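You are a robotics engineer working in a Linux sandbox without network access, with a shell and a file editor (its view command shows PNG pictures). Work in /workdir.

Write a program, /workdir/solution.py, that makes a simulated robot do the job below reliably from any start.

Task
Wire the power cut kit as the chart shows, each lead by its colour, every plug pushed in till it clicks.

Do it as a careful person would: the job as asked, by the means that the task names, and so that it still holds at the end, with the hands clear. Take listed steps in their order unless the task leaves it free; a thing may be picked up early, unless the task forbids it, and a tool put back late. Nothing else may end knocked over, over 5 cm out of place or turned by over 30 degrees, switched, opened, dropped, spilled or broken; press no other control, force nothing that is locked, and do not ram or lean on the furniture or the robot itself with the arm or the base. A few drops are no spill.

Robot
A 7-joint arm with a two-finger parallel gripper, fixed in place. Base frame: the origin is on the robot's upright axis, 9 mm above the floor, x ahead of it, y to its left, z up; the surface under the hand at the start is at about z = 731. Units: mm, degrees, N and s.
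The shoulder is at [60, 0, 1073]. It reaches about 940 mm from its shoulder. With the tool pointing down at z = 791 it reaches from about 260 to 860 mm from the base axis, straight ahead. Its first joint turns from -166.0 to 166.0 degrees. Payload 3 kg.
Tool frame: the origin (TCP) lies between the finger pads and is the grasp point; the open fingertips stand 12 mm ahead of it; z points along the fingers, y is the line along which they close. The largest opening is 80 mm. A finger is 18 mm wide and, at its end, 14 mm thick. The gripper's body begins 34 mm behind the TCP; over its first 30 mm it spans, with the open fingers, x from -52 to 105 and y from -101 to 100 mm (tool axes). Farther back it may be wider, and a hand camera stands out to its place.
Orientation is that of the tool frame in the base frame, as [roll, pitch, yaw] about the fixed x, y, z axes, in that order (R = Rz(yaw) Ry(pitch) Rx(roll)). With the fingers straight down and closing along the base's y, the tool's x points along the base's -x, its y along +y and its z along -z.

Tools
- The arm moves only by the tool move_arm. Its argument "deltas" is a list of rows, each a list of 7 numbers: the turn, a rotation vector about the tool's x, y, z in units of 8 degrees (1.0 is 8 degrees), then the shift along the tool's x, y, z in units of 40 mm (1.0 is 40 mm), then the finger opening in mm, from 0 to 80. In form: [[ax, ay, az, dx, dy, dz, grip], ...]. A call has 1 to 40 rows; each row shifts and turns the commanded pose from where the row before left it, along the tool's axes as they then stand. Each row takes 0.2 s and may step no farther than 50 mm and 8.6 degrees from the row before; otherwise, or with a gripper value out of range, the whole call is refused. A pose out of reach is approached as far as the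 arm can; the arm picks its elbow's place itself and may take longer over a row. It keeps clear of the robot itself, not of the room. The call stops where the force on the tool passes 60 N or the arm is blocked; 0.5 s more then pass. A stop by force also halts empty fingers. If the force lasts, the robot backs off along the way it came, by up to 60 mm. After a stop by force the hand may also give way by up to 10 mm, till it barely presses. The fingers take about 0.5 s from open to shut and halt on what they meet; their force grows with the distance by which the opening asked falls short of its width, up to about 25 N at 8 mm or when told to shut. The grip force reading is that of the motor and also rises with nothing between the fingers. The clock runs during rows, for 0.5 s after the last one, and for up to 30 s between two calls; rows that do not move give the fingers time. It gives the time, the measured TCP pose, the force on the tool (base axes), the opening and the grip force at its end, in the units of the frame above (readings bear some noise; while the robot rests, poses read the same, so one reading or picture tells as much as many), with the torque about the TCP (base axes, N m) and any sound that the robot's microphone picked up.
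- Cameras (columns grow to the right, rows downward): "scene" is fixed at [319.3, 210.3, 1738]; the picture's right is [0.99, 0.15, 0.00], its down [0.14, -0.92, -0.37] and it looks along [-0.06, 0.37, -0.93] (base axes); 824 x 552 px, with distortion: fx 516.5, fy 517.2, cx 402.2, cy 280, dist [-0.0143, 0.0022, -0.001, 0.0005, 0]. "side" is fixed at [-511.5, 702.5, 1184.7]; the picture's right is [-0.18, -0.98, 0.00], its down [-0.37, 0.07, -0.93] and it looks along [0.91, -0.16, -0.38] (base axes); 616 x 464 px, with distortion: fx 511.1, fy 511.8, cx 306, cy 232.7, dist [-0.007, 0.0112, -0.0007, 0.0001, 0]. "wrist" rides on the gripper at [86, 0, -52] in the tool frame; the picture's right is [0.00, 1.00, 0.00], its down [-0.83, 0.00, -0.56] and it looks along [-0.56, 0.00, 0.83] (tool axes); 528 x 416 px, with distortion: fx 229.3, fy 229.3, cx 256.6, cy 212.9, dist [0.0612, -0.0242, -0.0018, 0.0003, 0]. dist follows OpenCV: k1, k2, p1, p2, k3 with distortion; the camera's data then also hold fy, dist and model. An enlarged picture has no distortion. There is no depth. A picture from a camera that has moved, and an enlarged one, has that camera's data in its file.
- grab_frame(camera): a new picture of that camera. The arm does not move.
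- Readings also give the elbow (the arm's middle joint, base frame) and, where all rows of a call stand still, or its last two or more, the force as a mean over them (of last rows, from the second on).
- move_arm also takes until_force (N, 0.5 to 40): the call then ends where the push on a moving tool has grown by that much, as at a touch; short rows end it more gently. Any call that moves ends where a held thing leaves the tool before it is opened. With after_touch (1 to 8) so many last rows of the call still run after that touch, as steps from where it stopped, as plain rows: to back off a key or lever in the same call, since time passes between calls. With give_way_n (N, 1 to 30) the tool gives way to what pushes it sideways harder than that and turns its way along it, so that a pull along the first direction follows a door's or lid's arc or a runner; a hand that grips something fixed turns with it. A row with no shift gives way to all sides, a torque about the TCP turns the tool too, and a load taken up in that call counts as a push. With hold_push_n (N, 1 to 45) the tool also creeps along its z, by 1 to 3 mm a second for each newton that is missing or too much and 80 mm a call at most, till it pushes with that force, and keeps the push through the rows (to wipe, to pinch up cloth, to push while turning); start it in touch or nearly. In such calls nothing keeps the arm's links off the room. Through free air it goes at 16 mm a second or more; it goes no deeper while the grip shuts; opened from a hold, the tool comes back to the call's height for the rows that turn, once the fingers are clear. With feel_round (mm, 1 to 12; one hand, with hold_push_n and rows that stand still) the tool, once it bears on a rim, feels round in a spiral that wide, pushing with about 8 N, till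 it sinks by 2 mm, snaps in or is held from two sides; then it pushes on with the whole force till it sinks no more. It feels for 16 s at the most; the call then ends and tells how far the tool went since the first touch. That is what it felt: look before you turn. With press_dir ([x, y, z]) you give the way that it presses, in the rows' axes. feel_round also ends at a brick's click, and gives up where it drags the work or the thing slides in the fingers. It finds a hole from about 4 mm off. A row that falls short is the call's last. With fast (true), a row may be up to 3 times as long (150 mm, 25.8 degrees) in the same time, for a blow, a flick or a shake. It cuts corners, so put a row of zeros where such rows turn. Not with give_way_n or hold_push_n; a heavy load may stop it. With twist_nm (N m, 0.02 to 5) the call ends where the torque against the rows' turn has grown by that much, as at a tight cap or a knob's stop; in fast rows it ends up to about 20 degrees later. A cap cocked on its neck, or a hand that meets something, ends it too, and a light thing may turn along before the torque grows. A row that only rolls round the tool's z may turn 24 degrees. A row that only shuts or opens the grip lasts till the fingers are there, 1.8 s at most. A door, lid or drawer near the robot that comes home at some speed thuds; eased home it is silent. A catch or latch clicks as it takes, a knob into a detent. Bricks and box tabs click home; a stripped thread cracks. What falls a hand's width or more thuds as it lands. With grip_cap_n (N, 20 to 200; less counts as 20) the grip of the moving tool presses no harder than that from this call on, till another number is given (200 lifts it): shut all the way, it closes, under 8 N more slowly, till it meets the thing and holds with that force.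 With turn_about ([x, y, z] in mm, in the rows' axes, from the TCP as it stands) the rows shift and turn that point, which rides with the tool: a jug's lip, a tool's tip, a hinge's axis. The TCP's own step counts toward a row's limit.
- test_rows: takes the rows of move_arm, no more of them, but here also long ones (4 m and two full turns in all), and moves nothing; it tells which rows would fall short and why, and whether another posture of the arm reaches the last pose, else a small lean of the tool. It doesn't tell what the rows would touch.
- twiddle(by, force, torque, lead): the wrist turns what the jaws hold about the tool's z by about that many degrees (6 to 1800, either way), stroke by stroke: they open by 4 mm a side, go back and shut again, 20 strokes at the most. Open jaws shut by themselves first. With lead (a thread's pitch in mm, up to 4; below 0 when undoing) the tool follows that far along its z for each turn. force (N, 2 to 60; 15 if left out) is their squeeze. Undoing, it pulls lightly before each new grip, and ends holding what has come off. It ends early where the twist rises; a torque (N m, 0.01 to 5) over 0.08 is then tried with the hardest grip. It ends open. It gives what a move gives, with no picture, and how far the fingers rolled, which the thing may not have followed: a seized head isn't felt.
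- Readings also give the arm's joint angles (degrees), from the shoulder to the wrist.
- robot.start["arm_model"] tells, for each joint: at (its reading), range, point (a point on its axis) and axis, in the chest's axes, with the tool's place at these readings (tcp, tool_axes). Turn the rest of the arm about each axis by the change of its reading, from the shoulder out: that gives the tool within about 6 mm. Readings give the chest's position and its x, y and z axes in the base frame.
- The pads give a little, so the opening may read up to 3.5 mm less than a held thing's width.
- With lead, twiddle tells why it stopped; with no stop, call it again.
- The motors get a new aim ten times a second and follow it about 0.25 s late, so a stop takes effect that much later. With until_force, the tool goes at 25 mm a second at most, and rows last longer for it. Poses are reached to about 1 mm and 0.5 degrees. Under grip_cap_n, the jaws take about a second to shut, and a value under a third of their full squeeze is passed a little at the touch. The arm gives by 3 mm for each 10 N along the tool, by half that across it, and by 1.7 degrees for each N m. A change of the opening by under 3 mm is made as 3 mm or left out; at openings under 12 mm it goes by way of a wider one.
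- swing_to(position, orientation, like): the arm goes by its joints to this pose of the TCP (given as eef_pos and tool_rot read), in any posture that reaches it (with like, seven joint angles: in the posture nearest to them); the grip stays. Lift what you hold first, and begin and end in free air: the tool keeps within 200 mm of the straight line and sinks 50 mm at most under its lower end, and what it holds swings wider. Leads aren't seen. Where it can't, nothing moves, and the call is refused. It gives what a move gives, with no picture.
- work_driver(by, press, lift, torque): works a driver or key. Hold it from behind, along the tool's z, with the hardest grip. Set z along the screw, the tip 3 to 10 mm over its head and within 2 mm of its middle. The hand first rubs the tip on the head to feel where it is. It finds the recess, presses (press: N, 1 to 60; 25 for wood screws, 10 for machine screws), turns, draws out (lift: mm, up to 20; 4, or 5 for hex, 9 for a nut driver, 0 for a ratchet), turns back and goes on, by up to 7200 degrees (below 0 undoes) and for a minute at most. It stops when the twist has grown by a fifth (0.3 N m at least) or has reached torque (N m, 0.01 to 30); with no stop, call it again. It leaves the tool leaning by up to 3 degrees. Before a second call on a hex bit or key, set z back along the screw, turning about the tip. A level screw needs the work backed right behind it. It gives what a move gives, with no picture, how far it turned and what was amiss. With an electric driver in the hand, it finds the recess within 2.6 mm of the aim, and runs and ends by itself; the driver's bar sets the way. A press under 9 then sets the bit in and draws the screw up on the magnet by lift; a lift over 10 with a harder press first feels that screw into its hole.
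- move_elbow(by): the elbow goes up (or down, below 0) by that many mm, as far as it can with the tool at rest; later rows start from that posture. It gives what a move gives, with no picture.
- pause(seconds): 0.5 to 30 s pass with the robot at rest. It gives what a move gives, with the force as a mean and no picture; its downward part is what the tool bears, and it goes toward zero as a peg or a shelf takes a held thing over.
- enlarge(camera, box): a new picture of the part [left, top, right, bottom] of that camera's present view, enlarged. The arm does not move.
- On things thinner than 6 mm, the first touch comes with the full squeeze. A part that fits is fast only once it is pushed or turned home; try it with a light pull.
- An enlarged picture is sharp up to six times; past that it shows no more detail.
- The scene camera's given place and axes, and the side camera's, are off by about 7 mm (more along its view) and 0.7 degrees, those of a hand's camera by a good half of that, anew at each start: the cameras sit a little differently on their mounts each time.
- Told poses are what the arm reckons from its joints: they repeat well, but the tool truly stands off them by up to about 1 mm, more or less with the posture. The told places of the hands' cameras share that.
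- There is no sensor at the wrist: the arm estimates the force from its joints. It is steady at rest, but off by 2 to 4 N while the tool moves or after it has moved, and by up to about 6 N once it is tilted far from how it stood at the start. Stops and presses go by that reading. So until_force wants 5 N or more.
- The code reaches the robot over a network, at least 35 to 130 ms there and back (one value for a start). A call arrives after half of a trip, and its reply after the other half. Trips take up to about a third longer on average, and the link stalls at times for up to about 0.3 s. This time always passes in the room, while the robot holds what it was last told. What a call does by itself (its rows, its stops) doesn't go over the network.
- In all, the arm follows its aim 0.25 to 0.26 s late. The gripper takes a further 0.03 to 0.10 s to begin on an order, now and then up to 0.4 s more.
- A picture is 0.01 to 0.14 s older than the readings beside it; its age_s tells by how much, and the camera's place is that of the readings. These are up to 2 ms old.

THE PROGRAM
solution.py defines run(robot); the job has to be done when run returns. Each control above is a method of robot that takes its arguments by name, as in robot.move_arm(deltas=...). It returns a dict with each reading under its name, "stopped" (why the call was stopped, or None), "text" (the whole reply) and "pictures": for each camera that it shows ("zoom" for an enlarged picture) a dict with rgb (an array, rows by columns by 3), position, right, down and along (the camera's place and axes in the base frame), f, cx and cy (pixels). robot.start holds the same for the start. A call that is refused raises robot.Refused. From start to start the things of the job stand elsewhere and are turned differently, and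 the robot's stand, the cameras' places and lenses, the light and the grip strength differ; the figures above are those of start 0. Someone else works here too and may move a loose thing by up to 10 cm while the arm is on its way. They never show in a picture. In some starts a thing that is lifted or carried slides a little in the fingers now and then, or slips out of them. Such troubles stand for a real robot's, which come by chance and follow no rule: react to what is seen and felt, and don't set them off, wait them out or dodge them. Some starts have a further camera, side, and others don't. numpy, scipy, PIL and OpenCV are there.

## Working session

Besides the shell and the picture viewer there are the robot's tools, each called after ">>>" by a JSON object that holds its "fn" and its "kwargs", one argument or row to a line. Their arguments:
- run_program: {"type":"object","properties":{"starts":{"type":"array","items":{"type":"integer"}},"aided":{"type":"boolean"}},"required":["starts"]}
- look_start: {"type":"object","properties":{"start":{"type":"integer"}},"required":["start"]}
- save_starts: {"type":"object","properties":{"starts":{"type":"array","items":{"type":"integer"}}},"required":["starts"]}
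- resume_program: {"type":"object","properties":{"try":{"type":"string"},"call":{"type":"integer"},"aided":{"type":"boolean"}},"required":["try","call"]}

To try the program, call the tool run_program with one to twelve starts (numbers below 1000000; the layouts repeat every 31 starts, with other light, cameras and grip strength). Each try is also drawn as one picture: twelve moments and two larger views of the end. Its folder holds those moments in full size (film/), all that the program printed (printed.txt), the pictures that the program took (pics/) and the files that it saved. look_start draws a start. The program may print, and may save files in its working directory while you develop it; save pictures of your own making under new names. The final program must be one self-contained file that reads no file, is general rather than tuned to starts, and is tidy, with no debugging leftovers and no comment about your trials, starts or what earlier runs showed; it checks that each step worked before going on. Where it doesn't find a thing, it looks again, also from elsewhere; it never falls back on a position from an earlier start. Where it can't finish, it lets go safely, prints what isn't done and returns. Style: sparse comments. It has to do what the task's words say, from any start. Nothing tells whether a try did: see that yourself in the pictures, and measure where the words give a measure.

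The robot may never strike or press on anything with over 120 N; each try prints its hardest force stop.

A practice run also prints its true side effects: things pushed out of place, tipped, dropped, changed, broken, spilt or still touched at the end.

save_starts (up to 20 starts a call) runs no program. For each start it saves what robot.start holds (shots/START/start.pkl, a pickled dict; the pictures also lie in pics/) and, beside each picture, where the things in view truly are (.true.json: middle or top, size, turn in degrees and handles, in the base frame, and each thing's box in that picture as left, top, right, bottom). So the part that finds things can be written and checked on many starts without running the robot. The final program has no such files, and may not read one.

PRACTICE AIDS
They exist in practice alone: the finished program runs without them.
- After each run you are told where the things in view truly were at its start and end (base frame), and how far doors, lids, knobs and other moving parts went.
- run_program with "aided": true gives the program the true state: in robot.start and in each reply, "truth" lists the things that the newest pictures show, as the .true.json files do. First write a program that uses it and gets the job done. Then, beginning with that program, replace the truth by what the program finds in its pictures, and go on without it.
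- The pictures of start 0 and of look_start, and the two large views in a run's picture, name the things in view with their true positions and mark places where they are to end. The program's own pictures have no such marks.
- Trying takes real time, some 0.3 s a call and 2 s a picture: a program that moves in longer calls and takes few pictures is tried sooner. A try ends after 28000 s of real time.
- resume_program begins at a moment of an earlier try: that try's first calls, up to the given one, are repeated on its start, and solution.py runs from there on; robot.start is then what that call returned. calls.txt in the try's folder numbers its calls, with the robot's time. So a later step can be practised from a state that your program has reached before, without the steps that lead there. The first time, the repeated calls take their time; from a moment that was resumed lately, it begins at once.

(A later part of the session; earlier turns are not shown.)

```bash
cd /workdir && cat src/e_job.py src/debug.py
```

```text
# ---------------------------------------------------------------- the job

class Job:
    def __init__(self, robot):
        self.arm = Arm(robot)
        self.kit = self.bench = None
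        self.seated = set()
        self.attempts = Counter()

    def route(self, place, yaw, tilt):
        """Poses from the present one to that one which keep the hand off the devices."""
        start, axes = self.arm.aim
        was = wrap(heading(axes[:, 1]) - 135) + 45, np.degrees(np.arcsin(-axes[2, 0]))
        steps = int(max(norm(place - start) / 45, np.hypot(yaw - was[0], tilt - was[1]) / 7.5)) + 2
        poses = []
        for *between, y, t in np.linspace([*start, *was], [*place, yaw, tilt], steps)[1:-1]:
            between[1] = min(between[1], -hand_front(hand(y, t)) - 18)
            poses.append((between, hand(y, t)))
        return poses + [(place, hand(yaw, tilt))]

    def travel(self, place, yaw, tilt, **options):
        return self.arm.move(*self.route(np.array(place, float), yaw, tilt), step=48, **options)

    def look(self, at=None, zoom=1.0):
        return paint(self.arm.look(at, zoom), self.arm.camera(), self.arm.opening, self.kit)

    def unwind(self):
        if self.arm.wound_up or self.arm.fell_short:
            self.arm.shift((PARK[2] - self.arm.aim[0][2]) * Z)
            self.travel(PARK, 0, 0)
            self.arm.unwind()

    def sweep(self, reach, shift):
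        """Pictures of the table along the devices, from two rows of stands."""
        stands = [(x, -115, 170, -10) if (i + shift) % 2 and abs(x) < 400 else (x, -215, 165, 8)
                  for i, x in enumerate(np.linspace(-reach, reach, round(reach / 53) + 1))]
        self.arm.grip = 80.0
        views = []
        for x, y, z, tilt in stands[::1 if self.arm.aim[0][0] < 0 else -1]:
            while abs(x) > 350 and not self.arm.reaches(self.route(np.array([x, y, z]), 0, tilt)):
                x *= 0.93
            if not self.travel((x, y, z), 0, tilt):
                self.unwind()
                self.travel((x, y, z), 0, tilt)
            views.append(self.look())
        return views

    def survey(self):
        """Looks at the leads, and from further stands if a plug has gone out of sight."""
        known = self.bench.hidden if self.bench else set()
        self.bench = Bench(self.sweep(430, 0), self.kit, self.seated)
        if self.bench.hidden - known or len(self.bench.plugs) < len(SOCKETS):
            self.bench = Bench(self.bench.views + self.sweep(490, 1), self.kit, self.seated)
        self.unwind()

    def touch_table(self):
        """Feels for the table in an open place and makes it the frame's z = 0."""
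        arm = self.arm
        things = np.concatenate([*self.bench.cords.values(), [p.place for p in self.bench.loose.values()] + [Y]])
        spots = lattice(np.arange(-300, 301, 10), np.arange(-150, -49, 10), [0])
        merits = np.minimum(cKDTree(things).query(spots)[0], 55) - 0.03 * abs(spots[:, 0])
        arm.grip = 14.0
        for _ in range(3):
            spot = spots[merits.argmax()]
            merits[norm(spots - spot) < 50] -= 99
            self.travel(spot + 70 * Z, 0, 20)
            if arm.shift(-48 * Z, until_force=GUARD) and not arm.shift(-16 * Z, step=0.8, until_force=6):
                level = arm.pose[0][2] - FINGER_DROP
                arm.reframe(level * Z, np.eye(3))
                self.kit.sockets = {name: place - level * Z for name, place in self.kit.sockets.items()}
                arm.shift(70 * Z)
                views = [view.settle(arm.mount, arm.origin, arm.axes) for view in self.bench.views]
                self.bench = Bench(views, self.kit, self.seated)
                return
            arm.shift(70 * Z)
        raise Trouble("the table was not felt")

    def choose(self):
        """The best next action that the arm can reach."""
        orders, choices = lead_costs(self.bench), []
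        for name, plug in self.bench.loose.items():
            near = Surroundings(self.bench, name)
            for cost, kind, grip, rest in near.choices():
                cost += orders[plug.colour] + end_cost(near) + 70 * self.attempts[name, kind]
                choices.append((cost, name, kind, near, grip, rest))
        for _, name, kind, near, grip, rest in sorted(choices, key=lambda c: c[0])[:80]:
            if self.arm.reaches(self.route(grip.place, grip.yaw, grip.tilt)):
                self.attempts[name, kind] += 1
                return name, near, grip, rest
        raise Trouble("no loose plug can be taken")

    def check_from_above(self, plug, grip):
        """A last close look: the grip, corrected by what it shows."""
        view = self.look(grip.place - 10 * Z, 2.5)
        if grip.on_cord:
            shifts = np.arange(-8, 8.1, 0.5)[:, None] * turn(Z, grip.yaw)[:, 0]
            depths, weights = within(view, plug.colour, grip.place - 9 * Z + shifts)
            if depths.max() < 0 and weights.min() > 0.9:
                raise Trouble(f"the {plug.colour} lead has moved")
            shift = shifts[depths.argmax()] * (depths.max() > 1)
        else:
            seen = fit_plug(self.bench.views + [view] * 2, plug)
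            depths, weights = within(view, plug.colour, seen.points(lattice([0], (-0.6, 0, 0.6), [0.6])))
            shift = (seen.place - plug.place) * [1, 1, 0]
            if ((depths < 1) & (weights > 0.9)).any() or norm(shift) > 6:
                raise Trouble(f"the {plug.colour} plug has moved")
        return replace(grip, place=grip.place + shift, plug=replace(grip.plug, place=grip.plug.place + shift))

    def take(self, plug, grip):
        arm = self.arm
        arm.grip = float(grip.opening)
        above = [*grip.place[:2], max(HOVER, grip.place[2] + 50)], grip.yaw, grip.tilt
        if not self.travel(*above) or arm.wound_up:
            self.unwind()
            if not self.travel(*above):
                raise Trouble(f"the {plug.colour} lead is out of reach")
        grip = self.check_from_above(plug, grip)
        if not arm.move((grip.place + 8 * Z, arm.aim[1]), until_force=GUARD):
            raise Trouble("the fingers met something")
        arm.aim = arm.pose
        if not arm.move((grip.place, hand(grip.yaw, grip.tilt)), step=2, until_force=GUARD):
            if arm.pose[0][2] > grip.place[2] + 1.5:
                raise Trouble("the fingers met something")
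            arm.shift(0.7 * Z)
        arm.set_grip(0)
        if not (0.8 < arm.opening < 9 if grip.on_cord else 9 < arm.opening < 28):
            raise Trouble(f"the {plug.colour} lead is not between the fingers")
        return replace(grip, place=np.r_[grip.place[:2], arm.pose[0][2]])

    def carry(self, height, *stops):
        """Takes what is held, at that height, through the (place, yaw, tilt) stops."""
        arm, width = self.arm, self.arm.opening
        free = arm.shift((height - arm.aim[0][2]) * Z, until_force=SNAG)
        for place, yaw, tilt in stops:
            free = free and self.travel([*place[:2], height], yaw, tilt, until_force=SNAG)
        if arm.opening < max(0.4 * width, 0.5):
            raise Slip("the lead slipped out of the fingers")
        if not free:
            raise Trouble("the lead caught on something")

    def lay_down(self, grip, rest):
        """Lays the lead down there, or else back where it was taken."""
        try:
            if rest is None:
                raise Trouble("there is no other place for the lead")
            self.carry(rest[3], rest[:3])
        except Trouble as trouble:
            print(trouble)
            rest = grip.place, grip.yaw, grip.tilt
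            self.carry(self.arm.aim[0][2], rest)
        self.arm.shift((rest[0][2] + 1 - self.arm.aim[0][2]) * Z, until_force=GUARD)

    def let_go(self):
        """Opens and draws back, giving way to any cord that holds on to the fingers."""
        arm = self.arm
        if arm.grip == 0:
            arm.set_grip(max(arm.opening + 8, 14))
        for _ in range(4):
            place, axes = arm.aim
            back = place - 22 * axes[:, 2]
            back[1] = min(back[1], place[1])
            if arm.move((back, axes), ([back[0], back[1] - 8, HOVER + 15], axes), until_force=GUARD):
                return
            arm.set_grip(arm.grip + 14)
            arm.shift(12 * unit(arm.force), until_force=GUARD)

    def push_home(self, socket, seat, axes, force):
        """Feels for the socket and pushes, rocking a plug that sticks halfway; True once it clicks."""
        arm, clicks = self.arm, self.arm.clicks
        arm.settle(seat - 14 * Y, axes)
        arm.shift(13 * Y, step=1.0, until_force=6)
        touched = arm.aim[0][1]
        if arm.clicks == clicks:
            arm.shift((seat[1] + 17 - touched) * Y, step=1.0, until_force=force)
        place, lean = arm.pose[0], PUSH / STIFFNESS
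        entered = place[1] > min(touched + 2, seat[1] - 4)
        for pitch, yaw in ROCKING if entered else ():
            spin = turn(X, pitch) @ turn(Z, yaw)
            if arm.clicks > clicks or not arm.move((socket + spin @ (place - socket) + lean * Y, spin @ axes),
                                                   step=2, swing=2):
                break
            lean = min(lean + (HARDEST_PUSH + arm.force[1]) / STIFFNESS / 2, seat[1] + 19 - place[1])
        arm.ease()
        if arm.clicks == clicks:
            arm.move((place * [1, 0, 1] + (seat[1] - 15) * Y, axes), step=5)
        return arm.clicks > clicks

    def socket_for(self, name, colour):
        """The socket that takes the held plug, going by its width."""
        wide = self.arm.opening > WIDE_PLUG
        if colour == "green":
            name = CHART[colour][not wide]
        if name in self.seated or self.arm.opening > (18 if colour == "green" else WIDE_PLUG):
            raise Trouble(f"the {colour} plug sits badly in the fingers")
        return name

    def plug_in(self, name, near, grip):
        arm = self.arm
        name = self.socket_for(name, grip.plug.colour)
        seat, yaw, tilt = grip.carried(self.kit.seat(name) + SAG * Z, 0)
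        self.carry(68, *[(place, yaw, tilt) for place in near.detour() + [seat - 24 * Y]])
        if not arm.shift(seat - 18 * Y - arm.aim[0], until_force=SNAG):
            raise Trouble(f"the way to the {name} socket is blocked")
        inward = X if name == CHART[grip.plug.colour][0] else -X
        for i, (across, rise) in enumerate(SEARCH):
            if arm.opening < 8:
                raise Slip("the plug slipped out of the fingers")
            aim = seat + across * inward + rise * Z
            if self.push_home(self.kit.sockets[name], aim, hand(yaw, tilt), min(PUSH + 3 * i, 40)):
                self.seated.add(name)
                return
        raise Trouble(f"the plug did not go into the {name} socket")

    def deliver(self, name, near, grip, rest):
        if rest is None:
            try:
                return self.plug_in(name, near, grip)
            except Trouble as trouble:
                print(trouble)
                rest = near.resting_place(grip)[1]
        self.lay_down(grip, rest)

    def step(self):
        name, near, grip, rest = self.choose()
        try:
            self.deliver(name, near, self.take(near.plug, grip), rest)
        except (Trouble, Slip) as trouble:
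            print(trouble)
        self.let_go()

    def press_again(self, name):
        """Takes a plug that is in its socket and pushes it; True if it clicks, having been loose."""
        arm, clicks = self.arm, self.arm.clicks
        seat = self.kit.seat(name) + [0, -13, 10]
        arm.grip = 25.0
        self.travel(seat + [0, -15, 45], 0, TILT)
        if arm.move((seat, arm.aim[1]), until_force=GUARD):
            arm.set_grip(0)
            arm.shift(22 * Y, step=1.0, until_force=40)
            arm.ease()
        self.let_go()
        return arm.clicks > clicks

    def check_sockets(self):
        """Makes sure that no plug has come out again: by sight, and by hand if a pop is left unexplained."""
        arm, empty = self.arm, set()
        arm.grip = 80.0
        for name in sorted(self.seated, key=SOCKETS.index):
            socket = self.kit.sockets[name]
            self.travel((socket[0], -95, 105), 0, 20)
            if hole_centre(arm.look(socket, 2), socket) is not None:
                empty.add(name)
        self.seated -= empty
        unexplained = arm.pops - len(empty)
        for name in sorted(self.seated, key=SOCKETS.index):
            if unexplained > 0:
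                unexplained -= self.press_again(name)
        arm.pops = 0

    def run(self):
        self.kit = measure_kit(self.arm)
        self.survey()
        self.touch_table()
        for _ in range(MOST_STEPS):
            self.step()
            if self.arm.pops or len(self.seated) == len(SOCKETS):
                self.check_sockets()
            if len(self.seated) == len(SOCKETS):
                break
            self.survey()
        self.travel(PARK, 0, 0)


def run(robot):
    job = Job(robot)
    try:
        job.run()
    except Trouble as trouble:
        print(trouble)
    left = [name for name in SOCKETS if name not in job.seated]
    print("Not plugged in: " + ", ".join(left) if left else "All ten plugs have clicked home.")


# ---- debug
import pickle,time,builtins
np.set_printoptions(precision=1,suppress=True,linewidth=200)
_L=open('log.txt','w'); _J=[]; _T=[None]; _N=[0]
def log(*a): builtins.print(*a,file=_L,flush=True)
def print(*a):
    log('PRINT',*a)
    if str(a[0])[0].isupper(): builtins.print(*a)
class Spy:
    def __init__(s,r): s.r=r; s.start=r.start; s.Refused=r.Refused
    def __getattr__(s,n):
        def f(**k):
            r=getattr(s.r,n)(**k); _N[0]+=1
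            if n=='move_arm':
                a=_J[0].arm; ax=a.axes.T@Rotation.from_euler("xyz",r["tool_rot"],degrees=True).as_matrix()
                extra=[l for l in r['text'].splitlines() if not l.startswith(('clock','eef_pos','tool_rot','force:','moment','opening','grip_force','joint','elbow','chest'))]
                log('   #%d %.0fs'%(_N[0],r['clock']),len(k['deltas']),{x:k[x] for x in k if x not in('deltas','press_dir')} or '',(np.array(r['eef_pos'])-a.origin)@a.axes,'y%.1f t%.1f'%(wrap(heading(ax[:,1])-90),np.degrees(np.arcsin(-ax[2,0]))),'F',np.array(r['force'])@a.axes,'o',r['opening'],'J%d,%d,%d,%d'%tuple(r['joint angles'][i] for i in (0,1,2,4)),'STOP' if r['stopped'] else '',' | '.join(e for e in extra if 'as much as was asked' not in e and 'mean force' not in e))
            if n=='swing_to': log('   #%d SWING'%_N[0],r['joint angles'],r['stopped'])
            if n=='test_rows' and 'every row is in' not in r['text']: log('   test',r['text'][:200])
            return r
        return f
_init=Job.__init__
def _i(s,r): _J.append(s); _init(s,Spy(r)); s.n=0
Job.__init__=_i
def _wrap(name,after=None):
    old=getattr(Job,name)
    def f(s,*a,**k):
        log(name,*[x for x in a if isinstance(x,str)]); r=old(s,*a,**k)
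        if after: after(s,r)
        return r
    setattr(Job,name,f)
def _dump(s,r):
    s.n+=1
    vs=[{k:(cv2.imencode('.png',x)[1] if k=='rgb' else x) for k,x in v.__dict__.items() if k!='layers'} for v in s.bench.views]
    pickle.dump(dict(views=vs,kit=s.kit.__dict__,seated=set(s.seated),setbacks=dict(s.attempts),arm={k:v for k,v in s.arm.__dict__.items() if k in('origin','axes','mount','mountings','aim')},wide={k:v for k,v in s.arm.wide.__dict__.items()},
        cords=s.bench.cords,loose={n:p.__dict__ for n,p in s.bench.loose.items()}),open('bench%02d.pkl'%s.n,'wb'))
    log('BENCH',s.n,len(vs),'views',len(s.bench.loose),'loose',len(s.seated),'seated')
    if s.n==1: log('sockets',np.array(list(s.kit.sockets.values())).T,'mount',s.arm.mount)
def _chosen(s,r):
    name,near,g,rest=r; p=near.plug
    log('CHOSE',name,p.colour,p.place,'yaw %.0f pitch %.0f roll %.0f w %.1f mis %.2f'%(p.yaw,p.pitch,p.roll,p.width,p.misfit),'| grip',g.place,'yaw %.0f tilt %.0f o %.0f cost %.0f'%(g.yaw,g.tilt,g.opening,g.cost),'CORD%d'%g.along if g.on_cord else '','h%d/%d'%(near.hitch_along,near.hitch_cost) if near.hitch is not None else '','REST %s %.0f H%d'%(rest[0],rest[1],rest[3]) if rest else '')
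_wrap('check_sockets',lambda s,r:log('CHECKED',len(s.seated))); _wrap('press_again'); _wrap('survey',_dump); _wrap('choose',_chosen)
for _n in('take','plug_in','lay_down','let_go','touch_table'): _wrap(_n)

_TR=[None]
_ga=Spy.__getattr__
def _ga2(s,n):
    f=_ga(s,n)
    def g(**k):
        r=f(**k)
        if r.get('truth'): _TR[0]=r['truth']
        return r
    return g
Spy.__getattr__=_ga2
def _true(s,p):
    T=[((np.array(t['centre'])-s.arm.origin)@s.arm.axes,t) for t in _TR[0] or [] if t['name']==p.colour+' plug']
    if not T: return None
    c,t=min(T,key=lambda t:norm(t[0]-p.place)); return c,t
_cfa=Job.check_from_above
def _c(s,plug,grip):
    g=_cfa(s,plug,grip); t=_true(s,plug); sh=g.place-grip.place
    log('ABOVE shift',sh@plug.axes,*(('err',(plug.place+sh-t[0])@plug.axes,'tilt',t[1]['tilt'],t[1]['size'],np.diff(t[1]['foot_top_z'])) if t else ()))
    return g
Job.check_from_above=_c
_ph=Job.push_home
def _p(s,sock,seat,axes,force):
    if _TR[0]:
        s.arm.look(seat-10*Y-10*Z,4); t=_true(s,Plug(s.col,seat,0))
        if t: log('INHAND',t[0]-s.arm.pose[0],'tilt',t[1]['tilt'])
    r=_ph(s,sock,seat,axes,force); log('PUSH',seat,r); return r
Job.push_home=_p
_pi=Job.plug_in
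def _q(s,name,near,grip): s.col=grip.plug.colour; return _pi(s,name,near,grip)
Job.plug_in=_q
```

>>> {"fn": "run_program", "kwargs": {
  "starts": [1,7,19,10,11,12,15,16]
}}

```text
start 1: the program ran to its end; ended at 594 s after 424 calls; force stops 0; side effects: none; picture: runs/019_start1/film.png
truly, at the start (base frame, mm): yellow lead middle [257.0, 537.0, 744.0]; yellow plug middle [247.0, 668.0, 747.0], turned -7.0 degrees; yellow plug middle [316.0, 574.0, 747.0], turned 5.0 degrees; red lead middle [26.0, 669.0, 744.0]; red plug middle [69.0, 774.0, 747.0], turned -53.0 degrees; red plug middle [108.0, 696.0, 747.0], turned -24.0 degrees; white lead middle [410.0, 423.0, 746.0]; white plug middle [451.0, 514.0, 747.0], turned -67.0 degrees; white plug middle [518.0, 436.0, 747.0], turned -40.0 degrees; blue lead middle [406.0, 469.0, 744.0]; blue plug middle [369.0, 574.0, 747.0], turned -14.0 degrees; blue plug middle [489.0, 543.0, 747.0], turned -14.0 degrees; green lead middle [726.0, 294.0, 744.0]; green plug middle [711.0, 386.0, 747.0], turned -40.0 degrees; green plug middle [839.0, 354.0, 748.0], turned -40.0 degrees
truly, at the end (base frame, mm): yellow lead middle [264.0, 673.0, 765.0]; yellow plug middle [228.0, 800.0, 779.0], turned -36.0 degrees; yellow plug middle [395.0, 673.0, 779.0], turned -37.0 degrees; red lead middle [318.0, 620.0, 763.0]; red plug middle [315.0, 733.0, 779.0], turned -36.0 degrees; red plug middle [427.0, 650.0, 779.0], turned -37.0 degrees; white lead middle [479.0, 510.0, 762.0]; white plug middle [458.0, 627.0, 779.0], turned -36.0 degrees; white plug middle [585.0, 535.0, 779.0], turned -36.0 degrees; blue lead middle [512.0, 485.0, 764.0]; blue plug middle [490.0, 604.0, 779.0], turned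 -36.0 degrees; blue plug middle [640.0, 493.0, 779.0], turned -37.0 degrees; green lead middle [571.0, 449.0, 772.0]; green plug middle [521.0, 581.0, 779.0], turned -36.0 degrees; green plug middle [708.0, 435.0, 785.0], turned -36.0 degrees
All ten plugs have clicked home.

start 7: the program ran to its end; ended at 918 s after 651 calls; force stops 0; side effects: none; picture: runs/019_start7/film.png
truly, at the start (base frame, mm): yellow lead middle [152.0, 613.0, 752.0]; yellow plug middle [212.0, 719.0, 750.0], turned -57.0 degrees; yellow plug middle [248.0, 570.0, 751.0], turned -106.0 degrees; red lead middle [132.0, 626.0, 749.0]; red plug middle [143.0, 724.0, 750.0], turned -59.0 degrees; red plug middle [254.0, 651.0, 750.0], turned -41.0 degrees; white lead middle [511.0, 383.0, 749.0]; white plug middle [496.0, 510.0, 750.0], turned -9.0 degrees; white plug middle [629.0, 394.0, 750.0], turned -67.0 degrees; blue lead middle [314.0, 528.0, 747.0]; blue plug middle [314.0, 626.0, 750.0], turned -40.0 degrees; blue plug middle [423.0, 580.0, 750.0], turned -40.0 degrees; green lead middle [525.0, 324.0, 748.0]; green plug middle [538.0, 428.0, 750.0], turned -59.0 degrees; green plug middle [652.0, 331.0, 750.0], turned -57.0 degrees
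truly, at the end (base frame, mm): yellow lead middle [262.0, 659.0, 771.0]; yellow plug middle [214.0, 785.0, 782.0], turned -33.0 degrees; yellow plug middle [386.0, 668.0, 782.0], turned -34.0 degrees; red lead middle [310.0, 611.0, 763.0]; red plug middle [303.0, 723.0, 782.0], turned -34.0 degrees; red plug middle [419.0, 646.0, 782.0], turned -34.0 degrees; white lead middle [470.0, 510.0, 765.0]; white plug middle [452.0, 624.0, 782.0], turned -33.0 degrees; white plug middle [583.0, 538.0, 781.0], turned -33.0 degrees; blue lead middle [517.0, 481.0, 764.0]; blue plug middle [485.0, 602.0, 781.0], turned -33.0 degrees; blue plug middle [640.0, 500.0, 782.0], turned -34.0 degrees; green lead middle [577.0, 455.0, 769.0]; green plug middle [517.0, 581.0, 782.0], turned -33.0 degrees; green plug middle [715.0, 447.0, 782.0], turned -35.0 degrees
All ten plugs have clicked home.

start 19: the program ran to its end; ended at 1083 s after 766 calls; force stops 0; side effects: none; picture: runs/019_start19/film.png
truly, at the start (base frame, mm): yellow lead middle [336.0, 360.0, 750.0]; yellow plug middle [355.0, 436.0, 751.0], turned -58.0 degrees; yellow plug middle [459.0, 384.0, 752.0], turned -70.0 degrees; red lead middle [169.0, 655.0, 748.0]; red plug middle [198.0, 788.0, 751.0], turned -42.0 degrees; red plug middle [290.0, 604.0, 751.0], turned -79.0 degrees; white lead middle [506.0, 227.0, 748.0]; white plug middle [514.0, 309.0, 751.0], turned -47.0 degrees; white plug middle [557.0, 310.0, 751.0], turned 10.0 degrees; blue lead middle [329.0, 374.0, 749.0]; blue plug middle [398.0, 464.0, 751.0], turned -68.0 degrees; blue plug middle [434.0, 348.0, 752.0], turned -70.0 degrees; green lead middle [641.0, 98.0, 748.0]; green plug middle [603.0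, 201.0, 751.0], turned 0.0 degrees; green plug middle [700.0, 180.0, 752.0], turned -2.0 degrees
truly, at the end (base frame, mm): yellow lead middle [310.0, 565.0, 769.0]; yellow plug middle [304.0, 700.0, 783.0], turned -48.0 degrees; yellow plug middle [432.0, 537.0, 783.0], turned -52.0 degrees; red lead middle [344.0, 505.0, 764.0]; red plug middle [370.0, 614.0, 783.0], turned -51.0 degrees; red plug middle [457.0, 506.0, 783.0], turned -51.0 degrees; white lead middle [462.0, 360.0, 763.0]; white plug middle [481.0, 475.0, 782.0], turned -51.0 degrees; white plug middle [580.0, 353.0, 783.0], turned -51.0 degrees; blue lead middle [519.0, 318.0, 771.0]; blue plug middle [623.0, 299.0, 784.0], turned -157.0 degrees; blue plug middle [506.0, 443.0, 783.0], turned 118.0 degrees; green lead middle [544.0, 272.0, 771.0]; green plug middle [531.0, 412.0, 783.0], turned -48.0 degrees; green plug middle [672.0, 226.0, 788.0], turned -53.0 degrees
All ten plugs have clicked home.

start 10: the program ran to its end; ended at 667 s after 491 calls; force stops 0; side effects: none; picture: runs/019_start10/film.png
truly, at the start (base frame, mm): yellow lead middle [450.0, 437.0, 748.0]; yellow plug middle [506.0, 534.0, 750.0], turned -64.0 degrees; yellow plug middle [561.0, 423.0, 750.0], turned -65.0 degrees; red lead middle [342.0, 475.0, 747.0]; red plug middle [333.0, 572.0, 750.0], turned -41.0 degrees; red plug middle [412.0, 550.0, 751.0], turned -5.0 degrees; white lead middle [558.0, 226.0, 747.0]; white plug middle [565.0, 336.0, 750.0], turned -29.0 degrees; white plug middle [618.0, 289.0, 750.0], turned -7.0 degrees; blue lead middle [496.0, 415.0, 747.0]; blue plug middle [545.0, 516.0, 750.0], turned -58.0 degrees; blue plug middle [608.0, 409.0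, 750.0], turned -61.0 degrees; green lead middle [680.0, 112.0, 747.0]; green plug middle [734.0, 217.0, 750.0], turned -64.0 degrees; green plug middle [796.0, 75.0, 751.0], turned -75.0 degrees
truly, at the end (base frame, mm): yellow lead middle [452.0, 556.0, 765.0]; yellow plug middle [448.0, 690.0, 783.0], turned -51.0 degrees; yellow plug middle [575.0, 530.0, 783.0], turned -51.0 degrees; red lead middle [488.0, 495.0, 766.0]; red plug middle [515.0, 606.0, 783.0], turned -51.0 degrees; red plug middle [600.0, 498.0, 783.0], turned -51.0 degrees; white lead middle [619.0, 340.0, 767.0]; white plug middle [626.0, 466.0, 783.0], turned -49.0 degrees; white plug middle [724.0, 344.0, 783.0], turned -51.0 degrees; blue lead middle [640.0, 313.0, 769.0]; blue plug middle [651.0, 435.0, 783.0], turned -51.0 degrees; blue plug middle [767.0, 291.0, 783.0], turned -52.0 degrees; green lead middle [689.0, 264.0, 772.0]; green plug middle [677.0, 402.0, 783.0], turned -51.0 degrees; green plug middle [819.0, 218.0, 786.0], turned -53.0 degrees
All ten plugs have clicked home.

start 11: the program ran to its end; ended at 633 s after 442 calls; force stops 0; side effects: none; picture: runs/019_start11/film.png
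truly, at the start (base frame, mm): yellow lead middle [430.0, 371.0, 747.0]; yellow plug middle [400.0, 464.0, 750.0], turned -33.0 degrees; yellow plug middle [544.0, 440.0, 750.0], turned -37.0 degrees; red lead middle [360.0, 530.0, 747.0]; red plug middle [344.0, 647.0, 750.0], turned -40.0 degrees; red plug middle [495.0, 540.0, 750.0], turned -54.0 degrees; white lead middle [574.0, 269.0, 748.0]; white plug middle [658.0, 334.0, 750.0], turned -105.0 degrees; white plug middle [666.0, 223.0, 750.0], turned -58.0 degrees; blue lead middle [534.0, 234.0, 747.0]; blue plug middle [482.0, 329.0, 750.0], turned 2.0 degrees; blue plug middle [618.0, 320.0, 750.0], turned -6.0 degrees; green lead middle [746.0, 21.0, 747.0]; green plug middle [762.0, 137.0, 750.0], turned -47.0 degrees; green plug middle [876.0, 14.0, 751.0], turned -62.0 degrees
truly, at the end (base frame, mm): yellow lead middle [464.0, 480.0, 770.0]; yellow plug middle [476.0, 610.0, 784.0], turned -56.0 degrees; yellow plug middle [589.0, 441.0, 784.0], turned -57.0 degrees; red lead middle [500.0, 412.0, 769.0]; red plug middle [535.0, 520.0, 784.0], turned -56.0 degrees; red plug middle [612.0, 407.0, 784.0], turned -56.0 degrees; white lead middle [613.0, 254.0, 765.0]; white plug middle [635.0, 372.0, 784.0], turned -56.0 degrees; white plug middle [723.0, 242.0, 784.0], turned -56.0 degrees; blue lead middle [635.0, 223.0, 767.0]; blue plug middle [658.0, 338.0, 784.0], turned -56.0 degrees; blue plug middle [760.0, 186.0, 784.0], turned -57.0 degrees; green lead middle [680.0, 165.0, 770.0]; green plug middle [681.0, 303.0, 784.0], turned -55.0 degrees; green plug middle [805.0, 109.0, 787.0], turned -58.0 degrees
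All ten plugs have clicked home.

start 12: the program ran to its end; ended at 696 s after 504 calls; force stops 0; side effects: none; picture: runs/019_start12/film.png
truly, at the start (base frame, mm): yellow lead middle [261.0, 519.0, 735.0]; yellow plug middle [320.0, 585.0, 737.0], turned -80.0 degrees; yellow plug middle [372.0, 526.0, 738.0], turned -68.0 degrees; red lead middle [267.0, 674.0, 734.0]; red plug middle [268.0, 800.0, 737.0], turned -25.0 degrees; red plug middle [363.0, 703.0, 737.0], turned -28.0 degrees; white lead middle [461.0, 327.0, 734.0]; white plug middle [480.0, 455.0, 737.0], turned -33.0 degrees; white plug middle [548.0, 339.0, 737.0], turned -9.0 degrees; blue lead middle [371.0, 503.0, 734.0]; blue plug middle [376.0, 614.0, 737.0], turned -36.0 degrees; blue plug middle [476.0, 541.0, 737.0], turned -36.0 degrees; green lead middle [579.0, 249.0, 734.0]; green plug middle [658.0, 325.0, 737.0], turned -104.0 degrees; green plug middle [676.0, 196.0, 737.0], turned -79.0 degrees
truly, at the end (base frame, mm): yellow lead middle [335.0, 632.0, 756.0]; yellow plug middle [322.0, 763.0, 769.0], turned -45.0 degrees; yellow plug middle [464.0, 613.0, 770.0], turned -47.0 degrees; red lead middle [378.0, 573.0, 753.0]; red plug middle [396.0, 683.0, 771.0], turned -46.0 degrees; red plug middle [492.0, 584.0, 769.0], turned -46.0 degrees; white lead middle [508.0, 442.0, 751.0]; white plug middle [520.0, 556.0, 769.0], turned -46.0 degrees; white plug middle [629.0, 443.0, 769.0], turned -46.0 degrees; blue lead middle [552.0, 401.0, 756.0]; blue plug middle [547.0, 527.0, 769.0], turned -46.0 degrees; blue plug middle [677.0, 393.0, 770.0], turned -46.0 degrees; green lead middle [606.0, 360.0, 758.0]; green plug middle [575.0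, 498.0, 770.0], turned -45.0 degrees; green plug middle [738.0, 327.0, 771.0], turned -48.0 degrees
All ten plugs have clicked home.

start 15: the program ran to its end; ended at 655 s after 473 calls; force stops 0; side effects: none; picture: runs/019_start15/film.png
truly, at the start (base frame, mm): yellow lead middle [280.0, 541.0, 738.0]; yellow plug middle [369.0, 609.0, 741.0], turned -86.0 degrees; yellow plug middle [375.0, 484.0, 740.0], turned -86.0 degrees; red lead middle [240.0, 611.0, 738.0]; red plug middle [243.0, 720.0, 740.0], turned -36.0 degrees; red plug middle [347.0, 651.0, 740.0], turned -38.0 degrees; white lead middle [569.0, 201.0, 737.0]; white plug middle [556.0, 309.0, 740.0], turned -23.0 degrees; white plug middle [659.0, 261.0, 740.0], turned -8.0 degrees; blue lead middle [466.0, 427.0, 737.0]; blue plug middle [471.0, 527.0, 740.0], turned -57.0 degrees; blue plug middle [601.0, 431.0, 740.0], turned -80.0 degrees; green lead middle [631.0, 62.0, 736.0]; green plug middle [689.0, 153.0, 740.0], turned -56.0 degrees; green plug middle [716.0, 91.0, 741.0], turned -61.0 degrees
truly, at the end (base frame, mm): yellow lead middle [377.0, 584.0, 757.0]; yellow plug middle [371.0, 712.0, 772.0], turned -50.0 degrees; yellow plug middle [505.0, 554.0, 772.0], turned -50.0 degrees; red lead middle [419.0, 517.0, 754.0]; red plug middle [441.0, 628.0, 772.0], turned -50.0 degrees; red plug middle [531.0, 524.0, 773.0], turned -50.0 degrees; white lead middle [554.0, 368.0, 754.0]; white plug middle [557.0, 493.0, 772.0], turned -49.0 degrees; white plug middle [660.0, 375.0, 772.0], turned -49.0 degrees; blue lead middle [575.0, 346.0, 756.0]; blue plug middle [583.0, 463.0, 772.0], turned -49.0 degrees; blue plug middle [704.0, 323.0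, 772.0], turned -50.0 degrees; green lead middle [628.0, 294.0, 762.0]; green plug middle [609.0, 432.0, 772.0], turned -48.0 degrees; green plug middle [758.0, 251.0, 777.0], turned -50.0 degrees
All ten plugs have clicked home.

start 16: the program ran to its end; ended at 682 s after 502 calls; force stops 0; side effects: none; picture: runs/019_start16/film.png
truly, at the start (base frame, mm): yellow lead middle [136.0, 562.0, 747.0]; yellow plug middle [76.0, 661.0, 749.0], turned -11.0 degrees; yellow plug middle [261.0, 622.0, 748.0], turned -44.0 degrees; red lead middle [59.0, 651.0, 745.0]; red plug middle [159.0, 729.0, 748.0], turned -74.0 degrees; red plug middle [138.0, 610.0, 748.0], turned -69.0 degrees; white lead middle [334.0, 458.0, 749.0]; white plug middle [369.0, 562.0, 748.0], turned -57.0 degrees; white plug middle [436.0, 472.0, 749.0], turned -42.0 degrees; blue lead middle [309.0, 437.0, 747.0]; blue plug middle [240.0, 537.0, 748.0], turned 5.0 degrees; blue plug middle [415.0, 509.0, 748.0], turned -33.0 degrees; green lead middle [481.0, 332.0, 745.0]; green plug middle [446.0, 443.0, 748.0], turned -2.0 degrees; green plug middle [557.0, 400.0, 749.0], turned -12.0 degrees
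truly, at the end (base frame, mm): yellow lead middle [171.0, 664.0, 769.0]; yellow plug middle [140.0, 792.0, 780.0], turned -39.0 degrees; yellow plug middle [302.0, 658.0, 780.0], turned -39.0 degrees; red lead middle [222.0, 609.0, 761.0]; red plug middle [224.0, 721.0, 780.0], turned -39.0 degrees; red plug middle [332.0, 634.0, 779.0], turned -39.0 degrees; white lead middle [375.0, 492.0, 767.0]; white plug middle [363.0, 610.0, 780.0], turned -39.0 degrees; white plug middle [486.0, 512.0, 781.0], turned -39.0 degrees; blue lead middle [415.0, 462.0, 763.0]; blue plug middle [393.0, 586.0, 780.0], turned -38.0 degrees; blue plug middle [539.0, 469.0, 780.0], turned -39.0 degrees; green lead middle [472.0, 431.0, 767.0]; green plug middle [423.0, 561.0, 780.0], turned -38.0 degrees; green plug middle [609.0, 410.0, 781.0], turned -39.0 degrees
All ten plugs have clicked home.
```

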